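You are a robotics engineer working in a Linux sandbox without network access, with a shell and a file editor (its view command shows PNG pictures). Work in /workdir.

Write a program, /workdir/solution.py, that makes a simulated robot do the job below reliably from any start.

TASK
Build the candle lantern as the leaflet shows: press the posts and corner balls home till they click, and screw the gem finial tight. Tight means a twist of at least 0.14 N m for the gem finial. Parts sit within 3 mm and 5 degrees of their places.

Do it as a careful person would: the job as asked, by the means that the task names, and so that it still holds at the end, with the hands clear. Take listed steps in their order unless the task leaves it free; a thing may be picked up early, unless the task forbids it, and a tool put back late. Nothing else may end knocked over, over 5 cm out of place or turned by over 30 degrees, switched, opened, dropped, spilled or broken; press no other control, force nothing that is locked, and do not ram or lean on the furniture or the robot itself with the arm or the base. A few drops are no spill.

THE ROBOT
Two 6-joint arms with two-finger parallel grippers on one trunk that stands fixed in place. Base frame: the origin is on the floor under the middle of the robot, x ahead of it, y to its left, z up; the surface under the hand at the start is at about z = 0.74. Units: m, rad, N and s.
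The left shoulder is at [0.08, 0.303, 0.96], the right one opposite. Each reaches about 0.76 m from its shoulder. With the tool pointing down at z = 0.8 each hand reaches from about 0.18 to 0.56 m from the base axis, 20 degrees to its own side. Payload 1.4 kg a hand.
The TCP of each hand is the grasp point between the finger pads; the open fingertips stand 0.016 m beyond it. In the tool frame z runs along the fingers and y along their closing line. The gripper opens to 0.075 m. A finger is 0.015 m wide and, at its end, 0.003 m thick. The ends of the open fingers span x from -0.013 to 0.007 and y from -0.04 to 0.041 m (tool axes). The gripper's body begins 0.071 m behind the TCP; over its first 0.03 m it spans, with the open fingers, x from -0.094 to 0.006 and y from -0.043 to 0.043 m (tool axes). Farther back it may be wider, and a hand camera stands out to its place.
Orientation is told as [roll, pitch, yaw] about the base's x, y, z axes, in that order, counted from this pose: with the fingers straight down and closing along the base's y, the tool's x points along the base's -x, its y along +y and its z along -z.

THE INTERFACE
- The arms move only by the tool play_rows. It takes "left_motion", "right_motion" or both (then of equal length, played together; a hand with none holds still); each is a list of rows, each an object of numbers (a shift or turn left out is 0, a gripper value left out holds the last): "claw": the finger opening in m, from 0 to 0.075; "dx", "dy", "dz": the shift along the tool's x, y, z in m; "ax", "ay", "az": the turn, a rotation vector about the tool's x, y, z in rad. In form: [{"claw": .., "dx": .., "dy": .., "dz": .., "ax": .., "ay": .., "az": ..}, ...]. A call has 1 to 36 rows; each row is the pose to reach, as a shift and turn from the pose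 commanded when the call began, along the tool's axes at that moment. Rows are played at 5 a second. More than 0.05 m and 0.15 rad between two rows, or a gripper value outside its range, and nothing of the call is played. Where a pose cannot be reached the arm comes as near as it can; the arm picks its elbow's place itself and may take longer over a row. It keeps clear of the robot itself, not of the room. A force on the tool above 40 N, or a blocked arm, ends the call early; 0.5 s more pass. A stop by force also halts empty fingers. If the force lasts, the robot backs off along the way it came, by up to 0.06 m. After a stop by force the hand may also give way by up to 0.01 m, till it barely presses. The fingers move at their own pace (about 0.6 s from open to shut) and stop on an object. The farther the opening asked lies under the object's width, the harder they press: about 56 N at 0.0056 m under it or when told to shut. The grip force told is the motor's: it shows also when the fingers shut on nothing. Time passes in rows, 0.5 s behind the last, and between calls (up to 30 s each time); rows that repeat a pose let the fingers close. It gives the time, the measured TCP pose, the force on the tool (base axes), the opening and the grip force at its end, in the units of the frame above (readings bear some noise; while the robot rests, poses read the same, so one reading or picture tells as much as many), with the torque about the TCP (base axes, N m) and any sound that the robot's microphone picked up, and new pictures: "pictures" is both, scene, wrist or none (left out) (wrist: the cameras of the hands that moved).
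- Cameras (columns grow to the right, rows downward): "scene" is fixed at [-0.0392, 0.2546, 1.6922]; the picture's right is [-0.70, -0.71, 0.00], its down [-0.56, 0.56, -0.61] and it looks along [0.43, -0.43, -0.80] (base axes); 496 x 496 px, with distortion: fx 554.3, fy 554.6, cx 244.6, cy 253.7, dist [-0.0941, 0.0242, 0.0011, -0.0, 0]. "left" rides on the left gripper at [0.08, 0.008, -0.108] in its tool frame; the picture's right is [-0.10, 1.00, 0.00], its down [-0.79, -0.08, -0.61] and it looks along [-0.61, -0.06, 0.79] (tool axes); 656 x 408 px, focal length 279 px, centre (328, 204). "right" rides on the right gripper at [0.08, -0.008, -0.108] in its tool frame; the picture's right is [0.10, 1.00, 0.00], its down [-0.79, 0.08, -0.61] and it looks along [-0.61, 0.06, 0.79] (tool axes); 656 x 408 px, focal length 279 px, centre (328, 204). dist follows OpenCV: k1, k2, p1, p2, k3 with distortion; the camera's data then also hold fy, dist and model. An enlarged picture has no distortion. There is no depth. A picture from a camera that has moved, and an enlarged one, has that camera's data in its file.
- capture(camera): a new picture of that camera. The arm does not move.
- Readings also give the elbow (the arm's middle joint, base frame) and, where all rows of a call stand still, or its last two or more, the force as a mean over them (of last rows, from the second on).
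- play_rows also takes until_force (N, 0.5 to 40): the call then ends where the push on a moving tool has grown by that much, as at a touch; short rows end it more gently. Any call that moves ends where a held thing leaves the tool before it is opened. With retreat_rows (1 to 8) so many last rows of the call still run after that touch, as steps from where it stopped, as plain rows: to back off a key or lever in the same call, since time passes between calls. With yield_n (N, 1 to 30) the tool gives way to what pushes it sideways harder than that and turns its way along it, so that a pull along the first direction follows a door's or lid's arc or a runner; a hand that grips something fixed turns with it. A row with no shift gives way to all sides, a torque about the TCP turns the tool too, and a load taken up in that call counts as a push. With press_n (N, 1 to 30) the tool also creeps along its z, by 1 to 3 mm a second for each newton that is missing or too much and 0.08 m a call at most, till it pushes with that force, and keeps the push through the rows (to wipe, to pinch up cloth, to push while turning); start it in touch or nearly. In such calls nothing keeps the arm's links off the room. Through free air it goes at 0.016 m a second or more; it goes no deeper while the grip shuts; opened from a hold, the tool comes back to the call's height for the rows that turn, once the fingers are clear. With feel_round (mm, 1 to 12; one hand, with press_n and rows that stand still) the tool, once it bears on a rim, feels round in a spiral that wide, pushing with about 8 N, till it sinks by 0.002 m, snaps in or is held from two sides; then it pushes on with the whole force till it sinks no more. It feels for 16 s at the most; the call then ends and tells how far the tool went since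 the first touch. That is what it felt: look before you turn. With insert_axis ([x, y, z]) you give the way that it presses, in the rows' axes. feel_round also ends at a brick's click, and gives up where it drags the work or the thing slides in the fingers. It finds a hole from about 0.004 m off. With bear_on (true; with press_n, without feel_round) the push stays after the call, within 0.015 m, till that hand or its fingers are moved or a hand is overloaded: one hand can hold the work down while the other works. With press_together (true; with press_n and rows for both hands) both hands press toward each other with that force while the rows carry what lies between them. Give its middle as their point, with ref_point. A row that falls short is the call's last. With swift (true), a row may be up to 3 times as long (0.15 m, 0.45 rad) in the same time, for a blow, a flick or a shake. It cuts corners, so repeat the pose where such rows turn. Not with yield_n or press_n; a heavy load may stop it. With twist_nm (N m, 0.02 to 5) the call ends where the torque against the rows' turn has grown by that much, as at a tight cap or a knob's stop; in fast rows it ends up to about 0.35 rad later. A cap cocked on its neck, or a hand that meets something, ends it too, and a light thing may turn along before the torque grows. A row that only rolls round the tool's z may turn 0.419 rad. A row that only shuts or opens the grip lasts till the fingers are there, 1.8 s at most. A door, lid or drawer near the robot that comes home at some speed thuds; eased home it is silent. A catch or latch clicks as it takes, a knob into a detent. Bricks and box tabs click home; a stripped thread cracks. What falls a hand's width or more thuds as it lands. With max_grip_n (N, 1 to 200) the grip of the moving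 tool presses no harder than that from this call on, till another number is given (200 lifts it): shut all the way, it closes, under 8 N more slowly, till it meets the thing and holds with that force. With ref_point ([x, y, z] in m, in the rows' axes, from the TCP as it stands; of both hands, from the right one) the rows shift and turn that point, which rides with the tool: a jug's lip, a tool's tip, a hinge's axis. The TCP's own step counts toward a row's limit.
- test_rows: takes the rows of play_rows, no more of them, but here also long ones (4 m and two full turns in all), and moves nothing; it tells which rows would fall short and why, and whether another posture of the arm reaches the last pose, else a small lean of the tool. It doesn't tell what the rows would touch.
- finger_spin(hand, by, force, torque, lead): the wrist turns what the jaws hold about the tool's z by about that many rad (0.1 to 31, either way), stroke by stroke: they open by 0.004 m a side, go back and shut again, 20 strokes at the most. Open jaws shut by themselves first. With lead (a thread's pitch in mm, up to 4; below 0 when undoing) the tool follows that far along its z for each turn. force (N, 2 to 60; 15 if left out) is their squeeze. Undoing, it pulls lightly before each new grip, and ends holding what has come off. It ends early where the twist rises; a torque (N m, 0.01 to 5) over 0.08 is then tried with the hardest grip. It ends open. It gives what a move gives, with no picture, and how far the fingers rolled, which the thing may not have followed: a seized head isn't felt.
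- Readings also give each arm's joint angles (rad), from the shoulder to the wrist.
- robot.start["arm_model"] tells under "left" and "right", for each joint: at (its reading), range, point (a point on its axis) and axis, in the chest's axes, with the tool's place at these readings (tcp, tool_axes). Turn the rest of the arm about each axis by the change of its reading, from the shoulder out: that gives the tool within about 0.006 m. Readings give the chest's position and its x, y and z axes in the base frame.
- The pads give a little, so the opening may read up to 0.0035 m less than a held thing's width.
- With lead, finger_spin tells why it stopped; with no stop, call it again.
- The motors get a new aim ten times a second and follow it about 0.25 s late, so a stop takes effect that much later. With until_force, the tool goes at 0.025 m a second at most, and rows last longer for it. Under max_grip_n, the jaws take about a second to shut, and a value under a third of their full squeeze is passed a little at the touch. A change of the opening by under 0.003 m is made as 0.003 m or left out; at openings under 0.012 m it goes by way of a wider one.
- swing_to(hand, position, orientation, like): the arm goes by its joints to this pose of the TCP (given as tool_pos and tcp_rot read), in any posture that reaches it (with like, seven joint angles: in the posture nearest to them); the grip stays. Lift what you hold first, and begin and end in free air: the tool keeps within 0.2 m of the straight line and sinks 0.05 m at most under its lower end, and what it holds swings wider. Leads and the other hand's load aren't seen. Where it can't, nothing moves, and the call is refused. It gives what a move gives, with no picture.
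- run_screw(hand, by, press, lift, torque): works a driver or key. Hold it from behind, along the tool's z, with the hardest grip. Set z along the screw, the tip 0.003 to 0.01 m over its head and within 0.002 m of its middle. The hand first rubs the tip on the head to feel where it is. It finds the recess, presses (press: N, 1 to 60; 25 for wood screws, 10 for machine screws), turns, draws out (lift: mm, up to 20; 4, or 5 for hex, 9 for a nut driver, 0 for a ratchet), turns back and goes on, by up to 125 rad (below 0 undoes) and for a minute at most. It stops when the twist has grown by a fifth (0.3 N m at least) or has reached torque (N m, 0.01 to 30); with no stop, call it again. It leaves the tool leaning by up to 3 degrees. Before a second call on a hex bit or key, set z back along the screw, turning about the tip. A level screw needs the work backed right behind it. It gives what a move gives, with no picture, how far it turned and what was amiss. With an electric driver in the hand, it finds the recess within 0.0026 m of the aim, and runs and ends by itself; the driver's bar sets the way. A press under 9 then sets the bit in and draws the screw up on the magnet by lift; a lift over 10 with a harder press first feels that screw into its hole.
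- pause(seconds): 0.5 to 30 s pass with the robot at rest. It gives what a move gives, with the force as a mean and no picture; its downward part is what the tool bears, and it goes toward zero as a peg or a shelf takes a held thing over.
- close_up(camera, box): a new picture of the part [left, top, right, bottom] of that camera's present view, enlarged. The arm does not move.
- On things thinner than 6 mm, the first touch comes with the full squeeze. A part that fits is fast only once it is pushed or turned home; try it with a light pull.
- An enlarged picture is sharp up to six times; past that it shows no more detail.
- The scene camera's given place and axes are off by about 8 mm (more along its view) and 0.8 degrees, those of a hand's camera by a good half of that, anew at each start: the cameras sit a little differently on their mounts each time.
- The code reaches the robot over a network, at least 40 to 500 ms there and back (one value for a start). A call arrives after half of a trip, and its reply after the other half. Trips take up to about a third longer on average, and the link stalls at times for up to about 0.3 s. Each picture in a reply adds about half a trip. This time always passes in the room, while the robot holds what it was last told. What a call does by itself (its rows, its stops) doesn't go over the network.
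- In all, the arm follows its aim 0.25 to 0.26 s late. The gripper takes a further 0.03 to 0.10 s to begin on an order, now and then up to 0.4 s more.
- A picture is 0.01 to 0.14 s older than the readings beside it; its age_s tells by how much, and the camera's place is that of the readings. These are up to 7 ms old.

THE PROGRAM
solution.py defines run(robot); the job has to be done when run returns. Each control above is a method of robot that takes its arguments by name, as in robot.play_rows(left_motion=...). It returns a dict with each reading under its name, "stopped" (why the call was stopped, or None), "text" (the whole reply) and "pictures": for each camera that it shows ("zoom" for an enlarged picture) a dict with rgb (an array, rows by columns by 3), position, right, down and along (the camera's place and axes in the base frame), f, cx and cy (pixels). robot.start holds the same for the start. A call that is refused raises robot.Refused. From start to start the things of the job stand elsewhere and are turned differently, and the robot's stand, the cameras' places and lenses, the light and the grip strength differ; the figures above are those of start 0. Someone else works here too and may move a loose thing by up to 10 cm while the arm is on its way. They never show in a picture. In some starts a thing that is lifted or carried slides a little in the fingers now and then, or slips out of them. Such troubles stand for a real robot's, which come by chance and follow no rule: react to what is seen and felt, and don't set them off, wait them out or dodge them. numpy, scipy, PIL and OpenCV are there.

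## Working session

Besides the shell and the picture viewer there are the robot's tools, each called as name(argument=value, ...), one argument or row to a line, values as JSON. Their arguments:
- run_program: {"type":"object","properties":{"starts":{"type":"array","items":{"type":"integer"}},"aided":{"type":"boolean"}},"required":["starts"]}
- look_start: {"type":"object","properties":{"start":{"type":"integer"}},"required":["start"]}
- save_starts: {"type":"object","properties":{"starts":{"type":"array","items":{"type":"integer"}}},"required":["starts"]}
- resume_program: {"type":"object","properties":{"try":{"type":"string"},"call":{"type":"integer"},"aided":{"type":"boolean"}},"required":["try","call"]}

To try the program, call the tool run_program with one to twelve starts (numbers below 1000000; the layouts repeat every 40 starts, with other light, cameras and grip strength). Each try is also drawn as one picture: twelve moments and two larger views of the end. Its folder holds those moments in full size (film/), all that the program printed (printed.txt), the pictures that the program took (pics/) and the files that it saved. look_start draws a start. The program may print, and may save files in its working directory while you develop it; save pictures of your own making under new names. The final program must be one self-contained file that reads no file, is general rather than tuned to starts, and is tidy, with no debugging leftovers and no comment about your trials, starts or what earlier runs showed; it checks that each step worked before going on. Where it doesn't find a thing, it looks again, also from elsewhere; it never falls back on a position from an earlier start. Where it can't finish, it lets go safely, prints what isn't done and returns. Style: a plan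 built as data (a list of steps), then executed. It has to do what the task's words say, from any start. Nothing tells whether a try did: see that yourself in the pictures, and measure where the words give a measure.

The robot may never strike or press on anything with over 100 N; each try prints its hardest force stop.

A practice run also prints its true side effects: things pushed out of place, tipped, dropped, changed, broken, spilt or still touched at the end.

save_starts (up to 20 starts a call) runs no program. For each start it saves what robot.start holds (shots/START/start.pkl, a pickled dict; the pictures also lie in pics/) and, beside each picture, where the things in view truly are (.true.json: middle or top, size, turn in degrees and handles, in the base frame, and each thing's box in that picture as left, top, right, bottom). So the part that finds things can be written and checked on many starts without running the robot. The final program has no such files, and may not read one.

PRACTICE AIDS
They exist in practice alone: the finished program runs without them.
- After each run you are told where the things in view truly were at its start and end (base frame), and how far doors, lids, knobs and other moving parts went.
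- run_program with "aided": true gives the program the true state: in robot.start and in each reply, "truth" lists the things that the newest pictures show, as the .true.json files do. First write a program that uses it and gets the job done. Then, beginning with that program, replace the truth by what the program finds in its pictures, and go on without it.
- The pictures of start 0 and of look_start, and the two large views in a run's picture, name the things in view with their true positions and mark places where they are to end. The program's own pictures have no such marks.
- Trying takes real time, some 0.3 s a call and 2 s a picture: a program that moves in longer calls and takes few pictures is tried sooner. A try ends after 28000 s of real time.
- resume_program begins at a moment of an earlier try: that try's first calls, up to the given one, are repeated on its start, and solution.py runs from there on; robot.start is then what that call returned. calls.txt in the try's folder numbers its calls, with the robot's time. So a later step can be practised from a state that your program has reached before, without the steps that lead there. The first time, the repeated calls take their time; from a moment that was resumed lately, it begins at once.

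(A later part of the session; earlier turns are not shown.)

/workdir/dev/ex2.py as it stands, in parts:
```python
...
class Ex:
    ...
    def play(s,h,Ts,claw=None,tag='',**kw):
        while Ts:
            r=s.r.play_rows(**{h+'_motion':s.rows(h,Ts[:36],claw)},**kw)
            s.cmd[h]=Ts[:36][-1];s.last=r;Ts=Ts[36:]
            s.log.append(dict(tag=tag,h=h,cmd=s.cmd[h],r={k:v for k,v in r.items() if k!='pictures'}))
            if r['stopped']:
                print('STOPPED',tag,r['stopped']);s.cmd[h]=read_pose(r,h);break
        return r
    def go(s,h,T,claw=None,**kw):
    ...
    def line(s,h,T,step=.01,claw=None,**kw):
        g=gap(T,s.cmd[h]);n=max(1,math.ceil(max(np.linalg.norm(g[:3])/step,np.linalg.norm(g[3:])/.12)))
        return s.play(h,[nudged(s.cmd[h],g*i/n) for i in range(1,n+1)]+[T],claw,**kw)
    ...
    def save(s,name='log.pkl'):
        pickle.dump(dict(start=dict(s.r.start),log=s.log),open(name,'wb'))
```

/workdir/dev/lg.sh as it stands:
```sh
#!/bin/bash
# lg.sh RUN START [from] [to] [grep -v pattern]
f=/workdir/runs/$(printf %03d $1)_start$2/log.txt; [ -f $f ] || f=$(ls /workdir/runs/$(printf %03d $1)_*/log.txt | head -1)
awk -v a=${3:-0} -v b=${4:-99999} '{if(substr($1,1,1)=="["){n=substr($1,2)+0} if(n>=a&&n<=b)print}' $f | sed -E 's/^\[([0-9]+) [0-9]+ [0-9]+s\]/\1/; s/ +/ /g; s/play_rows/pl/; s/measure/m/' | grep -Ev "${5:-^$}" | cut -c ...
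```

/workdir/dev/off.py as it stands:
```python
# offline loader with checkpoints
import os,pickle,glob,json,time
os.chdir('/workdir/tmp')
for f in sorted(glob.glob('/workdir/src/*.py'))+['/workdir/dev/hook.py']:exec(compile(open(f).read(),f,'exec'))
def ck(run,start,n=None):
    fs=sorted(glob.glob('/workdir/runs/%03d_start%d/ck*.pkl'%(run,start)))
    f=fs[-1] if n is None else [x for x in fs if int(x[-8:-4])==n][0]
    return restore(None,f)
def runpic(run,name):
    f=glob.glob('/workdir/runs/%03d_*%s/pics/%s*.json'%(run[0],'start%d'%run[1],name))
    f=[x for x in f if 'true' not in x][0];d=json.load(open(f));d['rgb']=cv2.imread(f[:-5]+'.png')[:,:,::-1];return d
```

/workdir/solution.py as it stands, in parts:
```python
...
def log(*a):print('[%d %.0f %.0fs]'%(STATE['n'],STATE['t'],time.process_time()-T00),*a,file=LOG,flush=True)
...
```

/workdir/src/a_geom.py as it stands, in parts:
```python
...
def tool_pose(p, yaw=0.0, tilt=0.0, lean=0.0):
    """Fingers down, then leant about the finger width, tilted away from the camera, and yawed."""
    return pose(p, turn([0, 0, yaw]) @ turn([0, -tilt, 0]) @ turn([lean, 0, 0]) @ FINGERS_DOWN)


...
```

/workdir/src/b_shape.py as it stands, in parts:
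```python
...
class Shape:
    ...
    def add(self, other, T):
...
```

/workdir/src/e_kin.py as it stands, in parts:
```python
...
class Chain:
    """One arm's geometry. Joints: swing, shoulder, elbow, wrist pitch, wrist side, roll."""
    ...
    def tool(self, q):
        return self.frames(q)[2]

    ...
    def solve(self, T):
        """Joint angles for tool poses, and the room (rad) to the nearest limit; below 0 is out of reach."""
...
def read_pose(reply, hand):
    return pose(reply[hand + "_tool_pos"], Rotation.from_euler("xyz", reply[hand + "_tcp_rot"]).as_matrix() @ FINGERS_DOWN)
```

View /workdir/runs/018_start3/film.png

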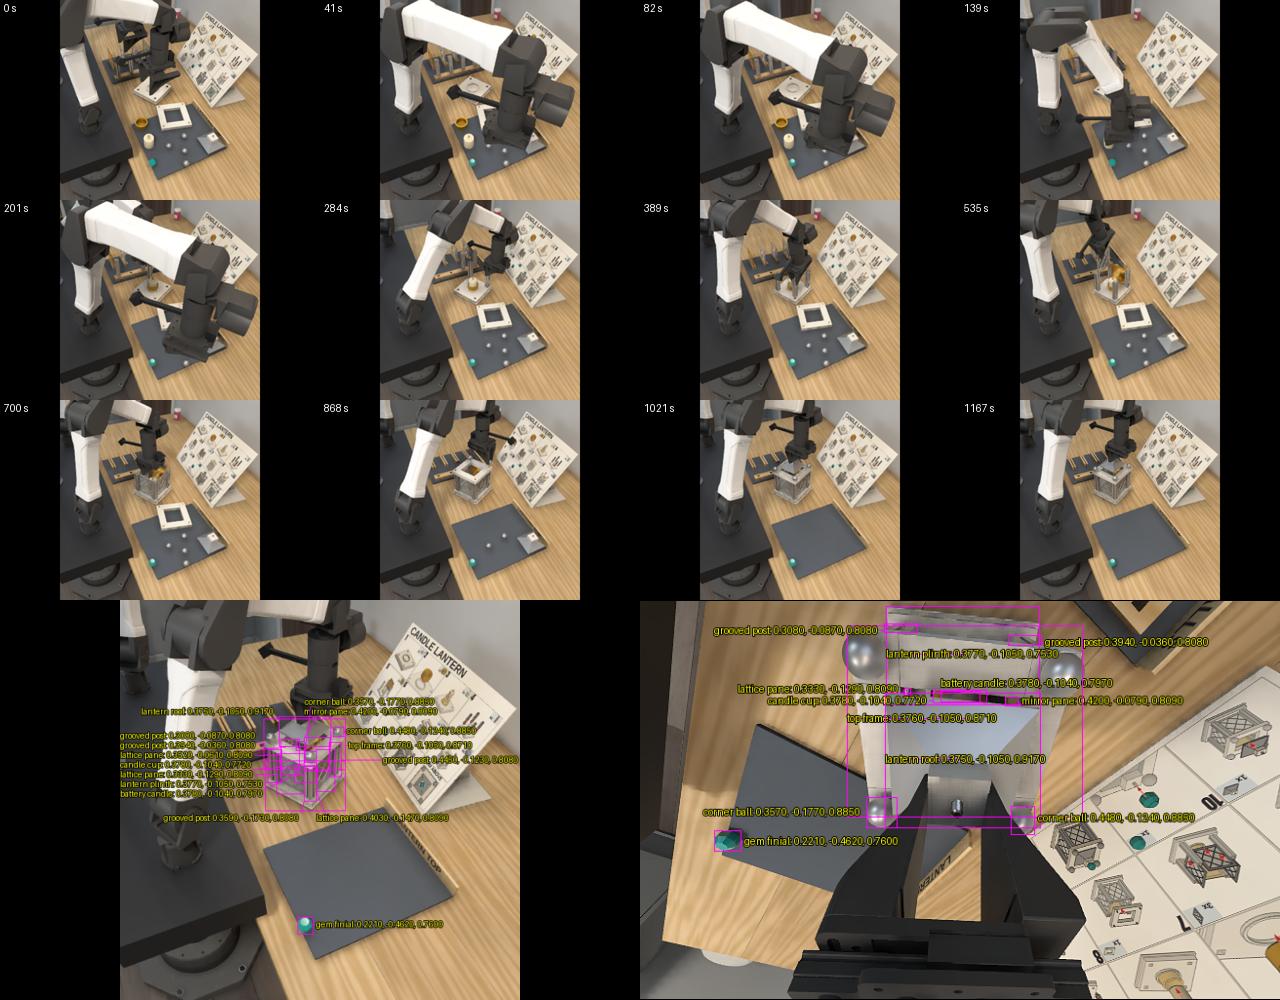

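```bash
cd /workdir && W=130 dev/lg.sh 18 3 54 800 ' pl | m |TEXT|examine|PLACE' | head -190
```

```text
56 plinth room [ 362.2 -102. 752.9] yaw 31 tilt 0
56 rack room [344.3 130.7 756.1] yaw 1 tilt 0
56 tray room [ 349.1 -386.5 756. ] yaw 1 tilt 0
56 frame room [ 376.8 -294.4 759. ] yaw -14 tilt 0
56 roof room [ 451.8 -469.5 776.2] yaw 1 tilt 0
56 cup room [ 234.9 -282.9 759.9] yaw -0 tilt 1
56 candle room [ 228.4 -379.9 781.6] yaw -0 tilt 1
56 finial room [ 207.7 -462.7 756.4] yaw 23 tilt 0
56 ball 1 room [ 369. -405.5 755.9] yaw 1 tilt 7
56 ball 2 room [ 337.8 -463.6 756.4] yaw 1 tilt 5
56 ball 3 room [ 293.5 -419.6 757.1] yaw 0 tilt 0
56 ball 4 room [ 318.9 -509.5 758.3] yaw -0 tilt 0
56 post 1 rack [237. 50.2 808.6] yaw 1 tilt 0
56 post 2 rack [305. 51.1 808.6] yaw 1 tilt 0
56 post 3 rack [372.9 52.1 808.5] yaw 1 tilt 0
56 post 4 rack [440.9 53.1 808.5] yaw 1 tilt 0
56 mirror rack [235.3 170.2 797.1] yaw 91 tilt 0
56 pane 1 rack [303.3 171.1 797.1] yaw 91 tilt 0
56 pane 2 rack [371.2 172.1 797.1] yaw 91 tilt 0
56 pane 3 rack [439.2 173.1 797.1] yaw 91 tilt 0
56 CHECKPOINT plinth within reach
56 CHECKPOINT cup in the ring
57 FETCH cup right cost 2.0 tilt 1 [-0.5 -0.87 23. ]
73 ALIGN [ 2.48 -0.49 19.84 0.21 -0.38 -0.54]
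79 ALIGN [ 0.19 -0.32 9.72 -0.16 -0.17 -0.1 ]
80 DOWN [ 1.08 -0.49 -0.09 -0.11 -0.1 -0.31]
82 IN [ 0.74 -0.13 0.25 -0.4 -0.09 -0.12]
86 SEATED True [ 0.85 -0.41 0.18 -0.2 0.07 -0. ]
86 CHECKPOINT candle in the cup
87 FETCH candle right cost 1.4 tilt 1 [-0.87 0.5 40. ]
103 ALIGN [ 1.58 -1.12 21.08 0.47 -0.31 -0.67]
106 ALIGN [ 0.2 -0.37 10.81 0.04 0.2 0.08]
107 DOWN [ 0.33 0.96 10.79 0.13 0.2 0.26]
109 DOWN [ 1.11 0.56 1.94 -0.32 0.37 0.63]
111 IN [ 0.84 -0.13 1.9 -0.41 0.44 0.53]
115 SEATED True [ 0.15 1. 1.68 2.01 0.44 -0.01]
115 CHECKPOINT far left post
117 FETCH post 2 left cost 0.9 tilt 0 [-1. 0. 84.]
133 ALIGN [ 1.91 -0.09 26.37 -0.8 -0.12 0.38]
139 ALIGN [-0.26 -0.35 6.97 0.18 0.03 -0.03]
141 DOWN [-1.68 1.78 14.06 0.47 0.32 0.02]
146 ALIGN [-2.34 0.87 5.23 0.09 0.39 -0.05]
150 ALIGN [-0.85 0.41 9.15 -0.03 0.02 0.05]
152 DOWN [ 4.44 -3.55 14.39 -0.77 -0.73 0. ]
157 ALIGN [ 0.81 1.28 8.65 -0.07 0.05 -0.06]
160 ALIGN [ 0.8 1.24 8.68 -0.03 -0.04 -0.02]
166 ALIGN [-0.75 1.25 6.31 0.04 0.18 0.14]
169 ALIGN [-0.55 1.06 5.97 0.03 0.15 0.21]
173 DOWN [ 0.68 -0.29 3.99 -0.04 -0.21 -0.18]
175 DOWN [ 0.9 -0.41 3.11 0.11 -0.13 -0.24]
176 PUSHED 12 [ 1.68 0.73 2.99 0.41 -0.09 -0.2 ] 
177 PUSHED 20 [ 0.88 1.1 1.48 0.42 -0.1 -0.2 ] snap
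179 IN [ 0.74 0.53 2.4 0.24 -0.28 -0.26]
183 SEATED True [-0.74 -0.47 2.01 -0.15 0.34 -1.21]
183 CHECKPOINT far right post
185 FETCH post 1 right cost 1.2 tilt 0 [-1. 0. 84.]
202 ALIGN [-3.21 -1.24 20.41 0.43 0.18 -0.18]
207 ALIGN [-0.42 0.32 9.34 -0.21 0.25 -0.04]
208 DOWN [ 0.53 0.34 4.94 -0.07 0.02 -0.04]
210 DOWN [ 0.35 0.5 3.47 -0.12 0.12 0.14]
211 PUSHED 12 [-0.07 0.7 3.53 -0.34 0.24 0.15] 
212 PUSHED 20 [ 0.03 -0. 2.09 -0.62 0.26 0.16] snap
214 IN [-0.38 0.43 2.21 -0.3 0.43 0.09]
218 SEATED True [0.01 0.16 1.14 0.24 0.77 0.11]
218 CHECKPOINT near left post
220 FETCH post 4 left cost 1.1 tilt 12 [-2.64 0. 83.62]
240 ALIGN [ 3.7 -3.27 27.14 -0.87 -0.55 0.04]
244 ALIGN [-0.52 -0.78 6.66 -0.58 -0.4 0.11]
247 DOWN [ 0.56 -0.42 4.93 0.28 -0.1 0.06]
249 DOWN [-0.1 -0.68 2.85 0.72 -0.05 -0.13]
250 PUSHED 12 [ 0.86 0.14 3.75 1.28 -0.13 -0.18] 
251 PUSHED 20 [ 0.54 0.6 1.83 1.66 -0.13 -0.15] snap
253 IN [ 0.5 0.56 1.82 1.6 -0.06 -0.18]
257 SEATED True [ 0.01 0.18 0.9 0.62 0.11 -1.16]
257 CHECKPOINT near right post
259 FETCH post 3 right cost 1.5 tilt 12 [-0. -2.64 83.62]
274 ALIGN [ 0.29 2.89 25.06 0.42 -0.8 0.54]
280 ALIGN [-1.55 -1.37 6.26 -0.07 0.26 -0.15]
286 ALIGN [ 1.3 -0.13 6.98 0.06 -0.16 0.02]
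291 ALIGN [ 0.34 -0.49 4.76 -0.1 0.18 0.01]
294 DOWN [-0.97 -0.84 9.55 -0.26 0.5 -0.04]
299 ALIGN [ 0.66 0.87 5.44 0.15 -0.05 0.1 ]
304 ALIGN [ 0.12 -0.28 10.93 -0.17 0.07 -0.13]
307 DOWN [ 0.85 -0.55 12.92 -0.06 0.02 -0.24]
312 ALIGN [-1.27 -0.97 4.26 -0.29 0.44 0.16]
315 ALIGN [ 0.76 0.22 9.53 0.07 -0.03 0.13]
318 DOWN [ 1.4 0.83 12.9 0.09 -0.14 0.01]
323 ALIGN [-3.94 -3.34 4.84 -0.51 1.25 -0.09]
329 ALIGN [-0.25 -0.85 10.48 -0.07 -0.12 -0.13]
332 DOWN [-0.88 0.04 9.06 -0.34 0.21 -0.07]
337 ALIGN [-0.02 -0.55 4.7 -0.51 0.46 -0.03]
343 ALIGN [-0.57 0.8 10.86 0.09 0.15 0.08]
344 DOWN [-0.93 -0.61 5.92 -0.12 -0.05 -0.35]
346 DOWN [-0.99 -1.32 3.5 -0.1 0.31 -0.71]
347 PUSHED 12 [-0.88 -1.88 3.49 -0.01 0.49 -0.84] 
348 PUSHED 20 [-1. -1.67 3.16 0.32 0.69 -1.05] 
349 PUSHED 28 [-0.91 -1.6 2.08 0.12 0.77 -1.19] snap
351 IN [-0.81 -0.81 2.25 0.18 0.89 -0.97]
355 SEATED True [-0.38 -0.28 1.67 -0.24 0.71 -0.64]
355 CHECKPOINT mirror pane at the back
356 FETCH mirror right cost 2.5 tilt 12 [-16.23 0. 81.66]
373 ALIGN [-2.38 1.86 17.84 1.01 0.79 -0.03]
381 ALIGN [ 0.93 0.6 9.09 0.43 0.04 -0.46]
386 ALIGN [ 0.26 -0.02 7.57 0.2 0.14 -0.25]
387 DOWN [-1.83 2.06 89.79 0.36 0.3 0.03]
388 DOWN [-1.68 1.88 0.13 0.42 0.13 0.16]
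390 IN [-1.22 2.53 0.75 0.47 0.09 0.24]
394 SEATED True [ 0.15 0.16 -0.12 0.01 0.28 -0.02]
394 CHECKPOINT left lattice pane
395 FETCH pane 1 right cost 2.1 tilt 24 [-17.35 0. 81.07]
416 ALIGN [ 0.71 2.06 20.91 0.61 -0.32 0.59]
421 ALIGN [ 0.48 0.38 10.23 0.3 -0.12 -0.35]
422 DOWN [ 0.51 0.23 88.65 0.06 0.16 -0.24]
423 DOWN [ 1.21 1.16 -1.27 0.19 0.1 -0.26]
425 IN [ 1.8 0.99 -1.4 -0.02 0.08 -0.52]
429 SEATED True [-1.49 2.21 -0.42 1.06 1.3 -0.36]
429 CHECKPOINT right lattice pane
430 FETCH pane 2 right cost 3.1 tilt 36 [ 9.66 0. 80.27]
453 ALIGN [-1.36 1.25 19.28 0.42 0.28 0.85]
461 ALIGN [ 0.85 -2.19 8.14 -0.19 0.09 -0.41]
466 ALIGN [-0.76 -1.32 5.72 -0.35 0.1 -0.01]
471 ALIGN [-0.43 0.2 3.78 0.02 -0.01 0.37]
472 DOWN [-0.46 0.43 89.69 -0.05 0.14 0.26]
473 DOWN [-0.25 1.01 -0.53 -0.04 0.26 0.26]
475 IN [ 0.29 0.35 -0.56 0.03 0.23 0.31]
479 SEATED True [ 0.52 0.38 1.02 -1.26 3.08 0.3 ]
479 CHECKPOINT front lattice pane
481 FETCH pane 3 left cost 2.5 tilt 24 [17.35 -0. 81.07]
501 ALIGN [ 4.86 -1.7 25.36 -0.96 -0.6 0.21]
509 ALIGN [ 0.01 -1.69 7.05 -0.86 -0.14 0.78]
517 ALIGN [ 0.03 -1.07 7.31 -0.16 -0.01 -0.03]
525 ALIGN [-0.6 -0.02 0.85 -0.17 -0.1 -0.02]
527 DOWN [ 0.35 0.21 88.05 -0.18 -0.27 -0.02]
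531 DOWN [ 1.72 1.04 -0.65 -0.13 -0.26 0.08]
533 IN [ 1.55 1.19 -0.68 -0.22 -0.3 0.15]
537 SEATED True [-0.65 -1.65 2.09 3.5 5.68 -0.38]
537 TROUBLE the pane 3 does not sit in its seat
539 FETCH pane 3 right cost 1.6 tilt 7 [16.23 -0. 81.66]
559 ALIGN [-0.72 5.1 18.15 1.85 0.75 0.63]
566 ALIGN [-0.99 0.95 6.43 0.77 0.66 -0.11]
571 ALIGN [ 0.03 -0.91 4.88 -0.34 0.03 0.11]
572 DOWN [ 1.66 -2.17 90.58 -0.49 -0.66 0.07]
573 DOWN [ 1.96 -3.48 -0.7 -0.76 -0.54 0.09]
575 IN [ 1.99 -2.06 -0.04 -0.69 -0.58 0.16]
579 SEATED True [ 0.18 0.33 -0.21 -0.34 -0.32 0.47]
579 CHECKPOINT top frame
580 FETCH frame right cost 1.3 tilt 0 [ -1. -50.5 19. ]
603 ALIGN [ 4.82 -0.88 17.52 0.76 -0.37 -0.62]
611 ALIGN [0.19 0.94 9.44 0.15 0.25 0.02]
613 DOWN [-0.45 0.54 3.14 -0.47 -0.08 0.12]
615 DOWN [-0.21 0.62 3.24 -0.73 -0.23 0.25]
617 IN [ 0.4 0.66 3.3 -0.64 -0.2 0.19]
618 TROUBLE the frame does not go home
628 ALIGN [-0.37 -0.22 18.31 -0.31 -0.13 0.56]
636 ALIGN [ 0.54 -0.86 8.64 0.07 0.17 -0.1 ]
644 ALIGN [ 0.92 -0.62 5.64 0.13 0.1 -0.16]
651 ALIGN [ 1.11 -1.3 4.62 -0.31 -0.04 -0.23]
655 DOWN [-1.24 0.55 1.84 0.19 -0.06 -0.04]
657 IN [-0.78 0.64 2.16 0.17 0.18 -0.1 ]
661 SEATED True [ 0.42 0.3 1.62 0.14 0.4 -0.18]
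661 CHECKPOINT far left ball
662 FETCH ball 4 right cost 2.0 tilt 0 [-0.87 -0.5 11.5 ]
680 INSPECT True [ 0.04 -0. -1. ]
686 ALIGN [-1.35 1.37 21.46 0.83 0.05 -0.01]
690 ALIGN [-0.45 0.35 6.31 -0.26 0.3 0.03]
691 DOWN [ 0.52 -0.37 1.96 -0.13 0.05 -0.03]
692 PUSHED 10 [ 0.52 -1.07 2.17 -0.31 0.29 0.28] 
693 PUSHED 18 [ 0.96 -1.45 0.89 -0.76 0.29 0.54] snap
695 IN [ 0.39 -0.31 0.08 -0.52 0.47 0.82]
699 SEATED True [ 0.73 -0.04 0.08 0. -0. -0. ]
699 CHECKPOINT far right ball
700 FETCH ball 2 right cost 2.0 tilt 5 [-0.71 0.71 11.5 ]
715 INSPECT True [ 0.01 0.01 -1. ]
722 ALIGN [ 1.93 0.27 16.64 0.11 -0.27 -0.18]
726 ALIGN [ 0.04 -0.16 7.86 -0.39 0.13 0.32]
728 DOWN [-0.59 0.8 2.96 -0.44 -0.25 0.54]
730 DOWN [-0.18 -0.56 2.35 -0.46 -0.67 0.43]
731 PUSHED 10 [-0.45 -1.39 2.23 -0.76 -0.72 0.57] 
732 PUSHED 18 [-0.42 -0.83 1.08 -0.92 -0.9 0.7 ] snap
734 IN [ 0.01 0.05 0.19 -1.53 -1.23 1.16]
738 SEATED True [-0.06 0.38 0.13 0. 0. -0. ]
738 CHECKPOINT near left ball
740 FETCH ball 3 right cost 1.9 tilt 0 [-0.87 0.5 11.5 ]
744 TROUBLE the ball 3 lies otherwise than it seemed
745 FETCH ball 1 right cost 1.9 tilt 7 [-0.26 0.97 11.5 ]
764 TROUBLE the hands cannot meet at the ball 1
772 ALIGN [ 1.91 1.84 19.27 -0.02 -0.6 0.15]
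778 ALIGN [-1.1 0.7 8.15 0.06 0.08 0.17]
783 ALIGN [0.54 0.58 5.75 0.11 0.04 0.21]
784 DOWN [-0.33 0.57 0.72 0.14 -0.14 0.07]
```

```bash
cd /workdir && python - <<'EOF'
import json,glob
seen=set()
for f in sorted(glob.glob('shots/3/pics/*.true.json')):
    for t in json.load(open(f))['things']:
        if t['name'] not in seen: seen.add(t['name']);print({k:v for k,v in t.items() if k!='box'})
EOF
W=150 dev/lg.sh 18 3 784 880 ' pl | m |TEXT|examine|PLACE' | head -40; cat dev/shapefit.py; sed -n 1,40p dev/geo0.py | cut -c1-220
```

```text
{'name': 'lantern plinth', 'centre': [0.377, -0.105, 0.753], 'size': [0.14, 0.14, 0.026], 'yaw': 30.0, 'tilt': 0, 'foot_top_z': [0.74, 0.766]}
{'name': 'mirror pane', 'centre': [0.25, 0.169, 0.797], 'size': [0.088, 0.003, 0.098], 'yaw': -90.0, 'tilt': 2, 'foot_top_z': [0.748, 0.846]}
{'name': 'lattice pane', 'centre': [0.318, 0.169, 0.797], 'size': [0.088, 0.003, 0.098], 'yaw': -90.0, 'tilt': 2, 'foot_top_z': [0.748, 0.846]}
{'name': 'candle cup', 'centre': [0.248, -0.285, 0.76], 'size': [0.052, 0.052, 0.024], 'yaw': -147.0, 'tilt': 0, 'foot_top_z': [0.748, 0.772]}
{'name': 'battery candle', 'centre': [0.241, -0.382, 0.781], 'size': [0.038, 0.038, 0.067], 'yaw': -22.0, 'tilt': 0, 'foot_top_z': [0.748, 0.815]}
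{'name': 'top frame', 'centre': [0.39, -0.297, 0.759], 'size': [0.128, 0.128, 0.022], 'yaw': 76.0, 'tilt': 0, 'foot_top_z': [0.748, 0.77]}
{'name': 'lantern roof', 'centre': [0.463, -0.474, 0.774], 'size': [0.08, 0.08, 0.053], 'yaw': -89.0, 'tilt': 0, 'foot_top_z': [0.748, 0.801]}
{'name': 'grooved post', 'centre': [0.253, 0.049, 0.808], 'size': [0.018, 0.018, 0.117], 'yaw': -90.0, 'tilt': 0, 'foot_top_z': [0.75, 0.867]}
{'name': 'gem finial', 'centre': [0.221, -0.462, 0.76], 'size': [0.028, 0.028, 0.024], 'yaw': -90.0, 'tilt': 0, 'foot_top_z': [0.748, 0.772]}
{'name': 'corner ball', 'centre': [0.35, -0.465, 0.758], 'size': [0.023, 0.023, 0.02], 'yaw': 141.0, 'tilt': 0, 'foot_top_z': [0.748, 0.768]}
784 DOWN [-0.33 0.57 0.72 0.14 -0.14 0.07]
785 PUSHED 10 [-0.12 0.67 1.03 0.14 -0.14 0.01] 
786 PUSHED 18 [-0.08 0.05 -0.13 -0.23 0.03 0.07] snap
788 IN [ 0.5 -0.03 0.03 -0.13 -0.11 0.06]
792 SEATED True [ 0.24 0.19 -0.29 0. -0. 0. ]
792 CHECKPOINT near right ball
793 FETCH ball 3 right cost 1.9 tilt 2 [-2.38 2.38 11.04]
809 INSPECT True [ 0.19 0.08 -0.98]
815 ALIGN [-1.36 -0.78 14.26 0.51 0.86 -0.08]
821 ALIGN [ 0.29 -0.35 8.02 -0.16 -0.03 -0.27]
823 DOWN [-0.09 -0.92 2.38 -0.57 -0.8 -0.26]
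825 DOWN [-0.17 -1.03 2.24 -0.55 -0.92 0.02]
826 PUSHED 10 [-0.52 -0.88 2.24 -0.8 -1.23 0. ] 
827 PUSHED 18 [-0.48 -0.48 0.77 -1.2 -1.48 0.02] snap
829 IN [-0.1 -0.41 0.29 -1.26 -1.33 -0.04]
833 SEATED True [ 0.21 -0.1 0. -0. 0. 0. ]
833 CHECKPOINT roof
834 FETCH roof right cost 1.3 tilt 0 [ 0. 1. 37.]
851 ALIGN [ 0.41 -1.59 18.99 -0.92 -0.18 -0.25]
856 ALIGN [-0.26 0.14 8.92 0. 0.02 0.03]
857 DOWN [-0.52 -0.32 4.01 0.05 -0.35 -0.04]
859 DOWN [-0.95 0.27 4.11 0.21 -0.4 0.06]
861 IN [-0.69 -0.11 4.06 0.29 -0.32 -0.06]
862 TROUBLE the roof does not go home
867 ALIGN [-0.31 -0.65 19.42 -0.07 0.44 -0.11]
870 ALIGN [ 0.72 0.03 9.99 0.18 -0.25 -0.12]
872 DOWN [-0.28 -0.57 4.2 -0.17 0.19 -0.1 ]
874 DOWN [-0.44 -0.15 3.79 -0.02 -0.07 -0.05]
876 IN [-0.29 -0.13 3.71 -0.02 0.1 -0.19]
877 TROUBLE the roof does not go home
def shapefit(kind,views,free,widths=(4,3,2,1.5,1,1,.8,.8),verbose=True):
    """views: list of dict(pic,cam,T,cov,screens)"""
    par=dict(PAR[kind])
    for w in widths:
        s=make(kind,**par);ds=[make(kind,**{**par,n:par[n]+1e-4}) for n in free]
        H=np.eye(len(free))*1e-2;b=np.zeros(len(free));keep=[];sup=[]
        for v in views:
            sc=v.get('screens',())
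            o=Outline(v['pic'],v['cam'],s,v['T'],sc,3000)
            if len(o.points)<10:continue
            D=[]
            for d in ds:
                o2=Outline(v['pic'],v['cam'],d,v['T'],sc,3000)
                if len(o2.points)==len(o.points):pp=o2.pixels
                else:pp=o2.pixels[np.argmin(((o.pixels[:,None]-o2.pixels[None])**2).sum(2),1)]
                x=((pp-o.pixels)*o.normals).sum(1)/1e-4;x[np.abs(x)>100]=0;D.append(x)
            D=np.array(D).T
            off,st=o.candidates(12);m=st*np.exp(-.5*off**2/w**2);sh=m/(m.sum(1,keepdims=True)+.15)
            tr=o.weights*sh.sum(1);t=(sh*off).sum(1)/np.maximum(sh.sum(1),1e-9)
            K=np.linalg.inv(v['cov'])*1.0;A=o.jacobian.T*tr@o.jacobian+K;B=o.jacobian.T*tr@D;a=o.jacobian.T@(tr*t)-K@gap(v['T'],v['T0'])
            H+=D.T*tr@D-B.T@np.linalg.solve(A,B);b+=D.T@(tr*t)-B.T@np.linalg.solve(A,a);keep.append((v,A,B,a));sup.append(o.weights@m.max(1)/o.weights.sum())
        d=np.linalg.solve(H,b)
        for n,x in zip(free,d):par[n]+=x
        for v,A,B,a in keep:v['T']=nudged(v['T'],np.linalg.solve(A,a-B@d))
    print(kind,'sup %.2f'%np.mean(sup),{n:round(float(par[n]),2) for n in free})
    return par
# parametric shapes for measuring
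CORN=[(1,1),(-1,1),(-1,-1),(1,-1)]
PAR=dict(
 plinth=dict(b=70,zb=5,h=66,zt=21,ro=31.7,ri=27.1,zr=26,s=50,sw=5.25),
 frame=dict(o=64,i=37,zt=14,s=53,pr=2.9,pz=20.6,pr2=2,pz2=21.7),
 roof=dict(b=40,zb=2,c=13,zc=26,zt=40,sr=2.5,sz=47),
 cup=dict(ro=26,ri=21,zt=24,ri2=20,z2=22.5),
 candle=dict(r=19,zt=49,fr=4,fz=55,ft=67),
 ball=dict(r=11.5,cut=8,hr=4.2,hr2=3.2,hz=1),
 finial=dict(r0=7.4,r1=13,z1=7,r2=13,z2=16,r3=6.5,z3=24),
 post=dict(h=9,g=2,g2=4,zf=94,zt=98,dr=3.5,dz=103,dr2=2,dz2=105,pw=5,pz=-10,pw2=3.5,pz2=-12),
 pane=dict(w=44,t=1.5,h=98))
def make(kind,**k):
    p=type('P',(),{**PAR[kind],**k})
    s=Shape()
    if kind=='plinth':
        s.lathe([(0,1,0),(p.b,1,.2),(p.b,p.zb,.5),(p.h,p.zb,0),(p.h,p.zt,1),(0,p.zt,0)],4,ribs=.5)
        s.lathe([(p.h,p.zt,0),(p.ro,p.zt,.2),(p.ro,p.zr,.6),(p.ri,p.zr,.6),(p.ri,p.zt,0)],ribs=0)
        for c in CORN:s.lathe([(9,p.zt,0),(p.sw,p.zt,2),(p.sw,10,0)],4,np.array(c)*p.s,ribs=0,dark=1)
        s.block([(p.h,0),(p.h,p.zt)],4).block([(p.b,0),(p.b,p.zb)],4)
    if kind=='frame':
        s.lathe([(p.i,p.zt,0),(p.i,0,.3),(p.o,0,.5),(p.o,p.zt,1),(p.i,p.zt,1),(p.i,0,0)],4,ribs=.5)
        for n,c in enumerate(CORN):
            s.lathe([(9,p.zt,0),(p.pr,p.zt,1),(p.pr,p.pz,0),(p.pr2,p.pz2,1),(0,p.pz2,0)],0,np.array(c)*p.s)
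            s.solid(box_corners((p.i,p.o),(-p.o,p.o),(0,p.zt))@turn(UP*n*math.pi/2))
    if kind=='roof':
        s.lathe([(0,0,0),(p.b,0,.3),(p.b,p.zb,1),(p.c,p.zc,.7),(p.c,p.zt,1),(0,p.zt,0)],4)
        s.lathe([(9,p.zt,0),(p.sr,p.zt,1),(p.sr,p.sz,0),(2,p.sz+1,.5),(0,p.sz+1,0)])
        s.block([(p.b,0),(p.b,p.zb),(p.c,p.zc)],4).block([(p.c,p.zc),(p.c,p.zt)],4)
    if kind=='cup':
        s.lathe([(0,0,0),(p.ro,0,.7),(p.ro,p.zt,1),(p.ri,p.zt,1),(p.ri2,p.z2,1),(p.ri2,4,0)]).block([(p.ro,0),(p.ro,p.zt-3)])
    if kind=='candle':
        s.lathe([(0,0,0),(p.r,0,1),(p.r,p.zt,1),(0,p.zt,0)]).block([(p.r,0),(p.r,p.zt)])
        s.lathe([(1.5,p.zt+1,0),(p.fr,p.fz,0),(0.7,p.ft,0)])
    if kind=='ball':
        s.spheres.append((p.r*MM,-p.cut*MM));fr=math.sqrt(p.r**2-p.cut**2);s.spacing=1
        s.lathe([(p.hr2,0,0),(p.hr2,-p.cut+p.hz,1),(p.hr,-p.cut,1),(fr,-p.cut,1),(p.r,-2,0)],ribs=0)
    if kind=='finial':
        pr=[(0,0,0),(p.r0,0,1),(p.r1,p.z1,1),(p.r2,p.z2,1),(p.r3,p.z3,1),(0,p.z3,0)]
        s.lathe(pr,8,phase=0).block([q[:2] for q in pr[1:-1]],8,phase=0)
```

```bash
cd /workdir && W=150 dev/lg.sh 18 3 131 160 'TEXT|examine|PLACE'
```

```text
131 pl l 28 [-79.25 -87.15 5.93 1.22 -1.18 149.97] F[-2. 4. 0.] T[-0.03 -0.02 0.04] w17.1 
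132 m l post 2 True sup 0.62 seen 0.65 surp 0 moved [-0. -0. 0. 0. 0. 0.1] z3.1
133 m l plinth True sup 0.61 seen 0.60 surp 1 moved [-0.6 1.1 -2.3 0.3 0. -0. ] z2.4
133 ALIGN [ 1.91 -0.09 26.37 -0.8 -0.12 0.38]
134 pl l 4 [-1.8 -1.76 17.73 0.73 0.14 0.26] F[-0. 1. 1.] T[ 0. 0.07 -0.01] w17.1 
135 pl l 1 [ 0.15 -0.54 0.06 0.3 0.2 -0.02] F[-2. 3. -0.] T[-0.01 -0.02 0. ] w17.1 
136 pl l 1 [ 0.85 1.04 -0.16 -0.57 0.03 0.08] F[-1. 2. -1.] T[-0.01 -0.04 -0.01] w17.1 
137 pl l 1 [ 0.04 -0.1 -2.21 -0.17 -0.04 0.08] F[-2. 2. -1.] T[-0.04 0. 0.03] w17.1 
138 m l post 2 True sup 0.62 seen 0.64 surp 0 moved [ 0.2 0.1 0. 0.1 -0.1 0.2] z3.1
139 m l plinth True sup 0.59 seen 0.57 surp 0 moved [ 0.2 -0. -0.1 -0. -0. 0. ] z2.3
139 ALIGN [-0.26 -0.35 6.97 0.18 0.03 -0.03]
140 pl l 4 [ 0.94 -1.33 15.67 -0.11 -0.11 -0.03] {'until_force': 9} F[-2. 2. -1.] T[-0.02 0. -0.02] w17.1 {'stopped': "stopped in row 2 (left hand): t
141 pl l 13 [-0.16 -0.45 0.73 0.13 -0.06 -0.01] F[-0. 2. -2.] T[-0.05 -0.01 0. ] w17.1 
141 DOWN [-1.68 1.78 14.06 0.47 0.32 0.02]
142 m l post 2 True sup 0.62 seen 0.64 surp 0 moved [-0. -0. 0. 0. 0. 0.1] z3.0
143 m l plinth True sup 0.59 seen 0.56 surp 1 moved [ 0.4 1. -0.6 0.1 0. 0.1] z2.3
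144 pl l 2 [ 0.68 -0.42 -3.58 -0.21 -0.01 0.05] F[ 6. -8. -1.] T[-0.04 0.03 -0.01] w17.1 
145 m l post 2 True sup 0.60 seen 0.64 surp 1 moved [-0.1 -0. 0. -0. 0.1 0.2] z3.0
146 m l plinth True sup 0.59 seen 0.57 surp 0 moved [ 0.4 0.2 0.1 -0. -0. 0.1] z2.3
146 ALIGN [-2.34 0.87 5.23 0.09 0.39 -0.05]
147 pl l 1 [ 2.44 0.52 -3.74 -0.24 0.24 -0.23] F[ 1. -1. -1.] T[-0.02 0.05 -0.01] w17.1 
148 pl l 1 [-0.27 0.65 0.04 -0.01 -0.08 0.16] F[-1. 1. -1.] T[-0.05 -0.01 0. ] w17.1 
149 m l post 2 True sup 0.61 seen 0.65 surp 0 moved [ 0.1 0. 0. 0. -0. -0. ] z3.0
150 m l plinth True sup 0.59 seen 0.58 surp 1 moved [ 0.6 0.6 -0.4 0. -0. 0.1] z2.3
150 ALIGN [-0.85 0.41 9.15 -0.03 0.02 0.05]
151 pl l 4 [ 0.83 -0.66 18.58 0. -0. -0.04] {'until_force': 9} F[ 2. -3. 3.] T[0.04 0.12 0.01] w17.1 
152 pl l 13 [ 0.63 3.2 -9.27 -0.79 0.11 0.04] F[ 2. -3. 0.] T[ 0.01 0.05 -0.03] w17.1 
152 DOWN [ 4.44 -3.55 14.39 -0.77 -0.73 0. ]
153 m l post 2 True sup 0.65 seen 0.65 surp 0 moved [-0.1 -0. -0. 0. 0. -0.1] z3.0
154 m l plinth True sup 0.62 seen 0.55 surp 0 moved [ 0.1 0.2 -0.2 0. -0. 0. ] z2.3
155 pl l 2 [-1.05 -2.19 -8.89 0.76 -0.1 -0.15] F[ 5. -6. -1.] T[0.03 0. 0.02] w17.1 
156 m l post 2 True sup 0.61 seen 0.64 surp 0 moved [-0. 0. 0. 0. 0. 0.] z3.0
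157 m l plinth True sup 0.60 seen 0.57 surp 0 moved [ 0.1 -0. 0.1 -0. -0. 0. ] z2.3
157 ALIGN [ 0.81 1.28 8.65 -0.07 0.05 -0.06]
158 pl l 1 [-1.92 0.13 0.1 0.08 -0. -0.09] F[-1. 2. -1.] T[-0.02 -0.02 -0.05] w17.1 
159 m l post 2 True sup 0.62 seen 0.64 surp 0 moved [ 0. 0. -0. 0. -0. 0.] z3.0
160 m l plinth True sup 0.59 seen 0.56 surp 2 moved [-0.9 -0.5 0.1 -0. 0. -0.1] z2.3
160 ALIGN [ 0.8 1.24 8.68 -0.03 -0.04 -0.02]
```

```bash
cd /workdir && cat > dev/e11.py <<'EOF'
def run(robot):
    x=Ex(robot);rng=np.random.default_rng(0);h='right';k=x.k[h]
    x.go(h,tool_pose([.4,-.35,.95],0),claw=0.,tag='go');q=k.solve(x.cmd[h])[0]
    for s,n,rep in((1,30,1),(-1,30,1),(1,30,3)):
        for i in range(n):
            q=q+s*.002*np.array([1,1,-1,1,1,1]);x.play(h,[k.tool(q)]*rep,tag='step')
    x.save()
EOF
cat src/a_geom.py src/e_kin.py dev/ex2.py dev/e11.py > solution.py; cat > dev/u5.py <<'EOF'
exec(open('/workdir/dev/off.py').read())
im=np.full((600,1500,3),255,np.uint8)
D=pickle.load(open(f'/workdir/runs/019_start3/log.pkl','rb'));k=Chain(D['start']['arm_model']['right'],np.array([0,0,.96]))
L=D['log'];qc=np.array([k.solve(l['cmd'])[0] for l in L]);q=np.array([k.solve(read_pose(l['r'],'right'))[0] for l in L])
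qj=np.array([l['r']['right_joint angles'] for l in L])[:,[0,1,3,4,5,6]]
for j in range(6):
    o=np.array([20+500*(j%3),150+300*(j//3)])
    cv2.line(im,tuple(o),tuple(o+[460,0]),(0,0,0))
    P=np.c_[np.arange(len(L))*5,-(qc-q)[:,j]*9000]+o
    cv2.polylines(im,[np.int32(P)],False,(255,0,0),1,cv2.LINE_AA)
    for p in P:cv2.circle(im,tuple(np.int32(p)),2,(255,0,0),-1)
cv2.imwrite('/workdir/tmp/a.png',im)
EOF
```

```text
(no output)
```

run_program(
  starts=[3],
)

```text
start 3: the program ran to its end; ended at 89 s after 91 calls; force stops 0; side effects: none; picture: runs/019_start3/film.png
truly, at the start (base frame, m): lantern plinth middle [0.377, -0.105, 0.753], turned 30.0 degrees; mirror pane middle [0.25, 0.169, 0.797], turned -90.0 degrees; lattice pane middle [0.318, 0.169, 0.797], turned -90.0 degrees; lattice pane middle [0.386, 0.17, 0.797], turned -90.0 degrees; lattice pane middle [0.454, 0.171, 0.797], turned -90.0 degrees; candle cup middle [0.248, -0.285, 0.76], turned -147.0 degrees; battery candle middle [0.241, -0.382, 0.781], turned -22.0 degrees; top frame middle [0.39, -0.297, 0.759], turned 76.0 degrees; lantern roof middle [0.463, -0.474, 0.774], turned -89.0 degrees; grooved post middle [0.253, 0.049, 0.808], turned -90.0 degrees; grooved post middle [0.321, 0.049, 0.808], turned -90.0 degrees; grooved post middle [0.389, 0.05, 0.808], turned -90.0 degrees; grooved post middle [0.457, 0.051, 0.808], turned -90.0 degrees; gem finial middle [0.221, -0.462, 0.76], turned -90.0 degrees; corner ball middle [0.35, -0.465, 0.758], turned 141.0 degrees; corner ball middle [0.305, -0.422, 0.758], turned -80.0 degrees
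truly, at the end (base frame, m): lantern plinth middle [0.377, -0.105, 0.753], turned 30.0 degrees; mirror pane middle [0.25, 0.169, 0.797], turned -90.0 degrees; lattice pane middle [0.318, 0.169, 0.797], turned -90.0 degrees; lattice pane middle [0.386, 0.17, 0.797], turned -90.0 degrees; lattice pane middle [0.454, 0.171, 0.797], turned -90.0 degrees; candle cup middle [0.248, -0.285, 0.76], turned -147.0 degrees; battery candle middle [0.241, -0.382, 0.781], turned -22.0 degrees; top frame middle [0.39, -0.297, 0.759], turned 76.0 degrees; lantern roof middle [0.463, -0.474, 0.774], turned -89.0 degrees; grooved post middle [0.253, 0.049, 0.808], turned -90.0 degrees; grooved post middle [0.321, 0.049, 0.808], turned -90.0 degrees; grooved post middle [0.389, 0.05, 0.808], turned -90.0 degrees; grooved post middle [0.457, 0.051, 0.808], turned -90.0 degrees; gem finial middle [0.221, -0.462, 0.76], turned -90.0 degrees; corner ball middle [0.35, -0.465, 0.758], turned 141.0 degrees; corner ball middle [0.305, -0.422, 0.758], turned -80.0 degrees
```

```bash
cd /workdir && python dev/u5.py
```

```text
(no output)
```

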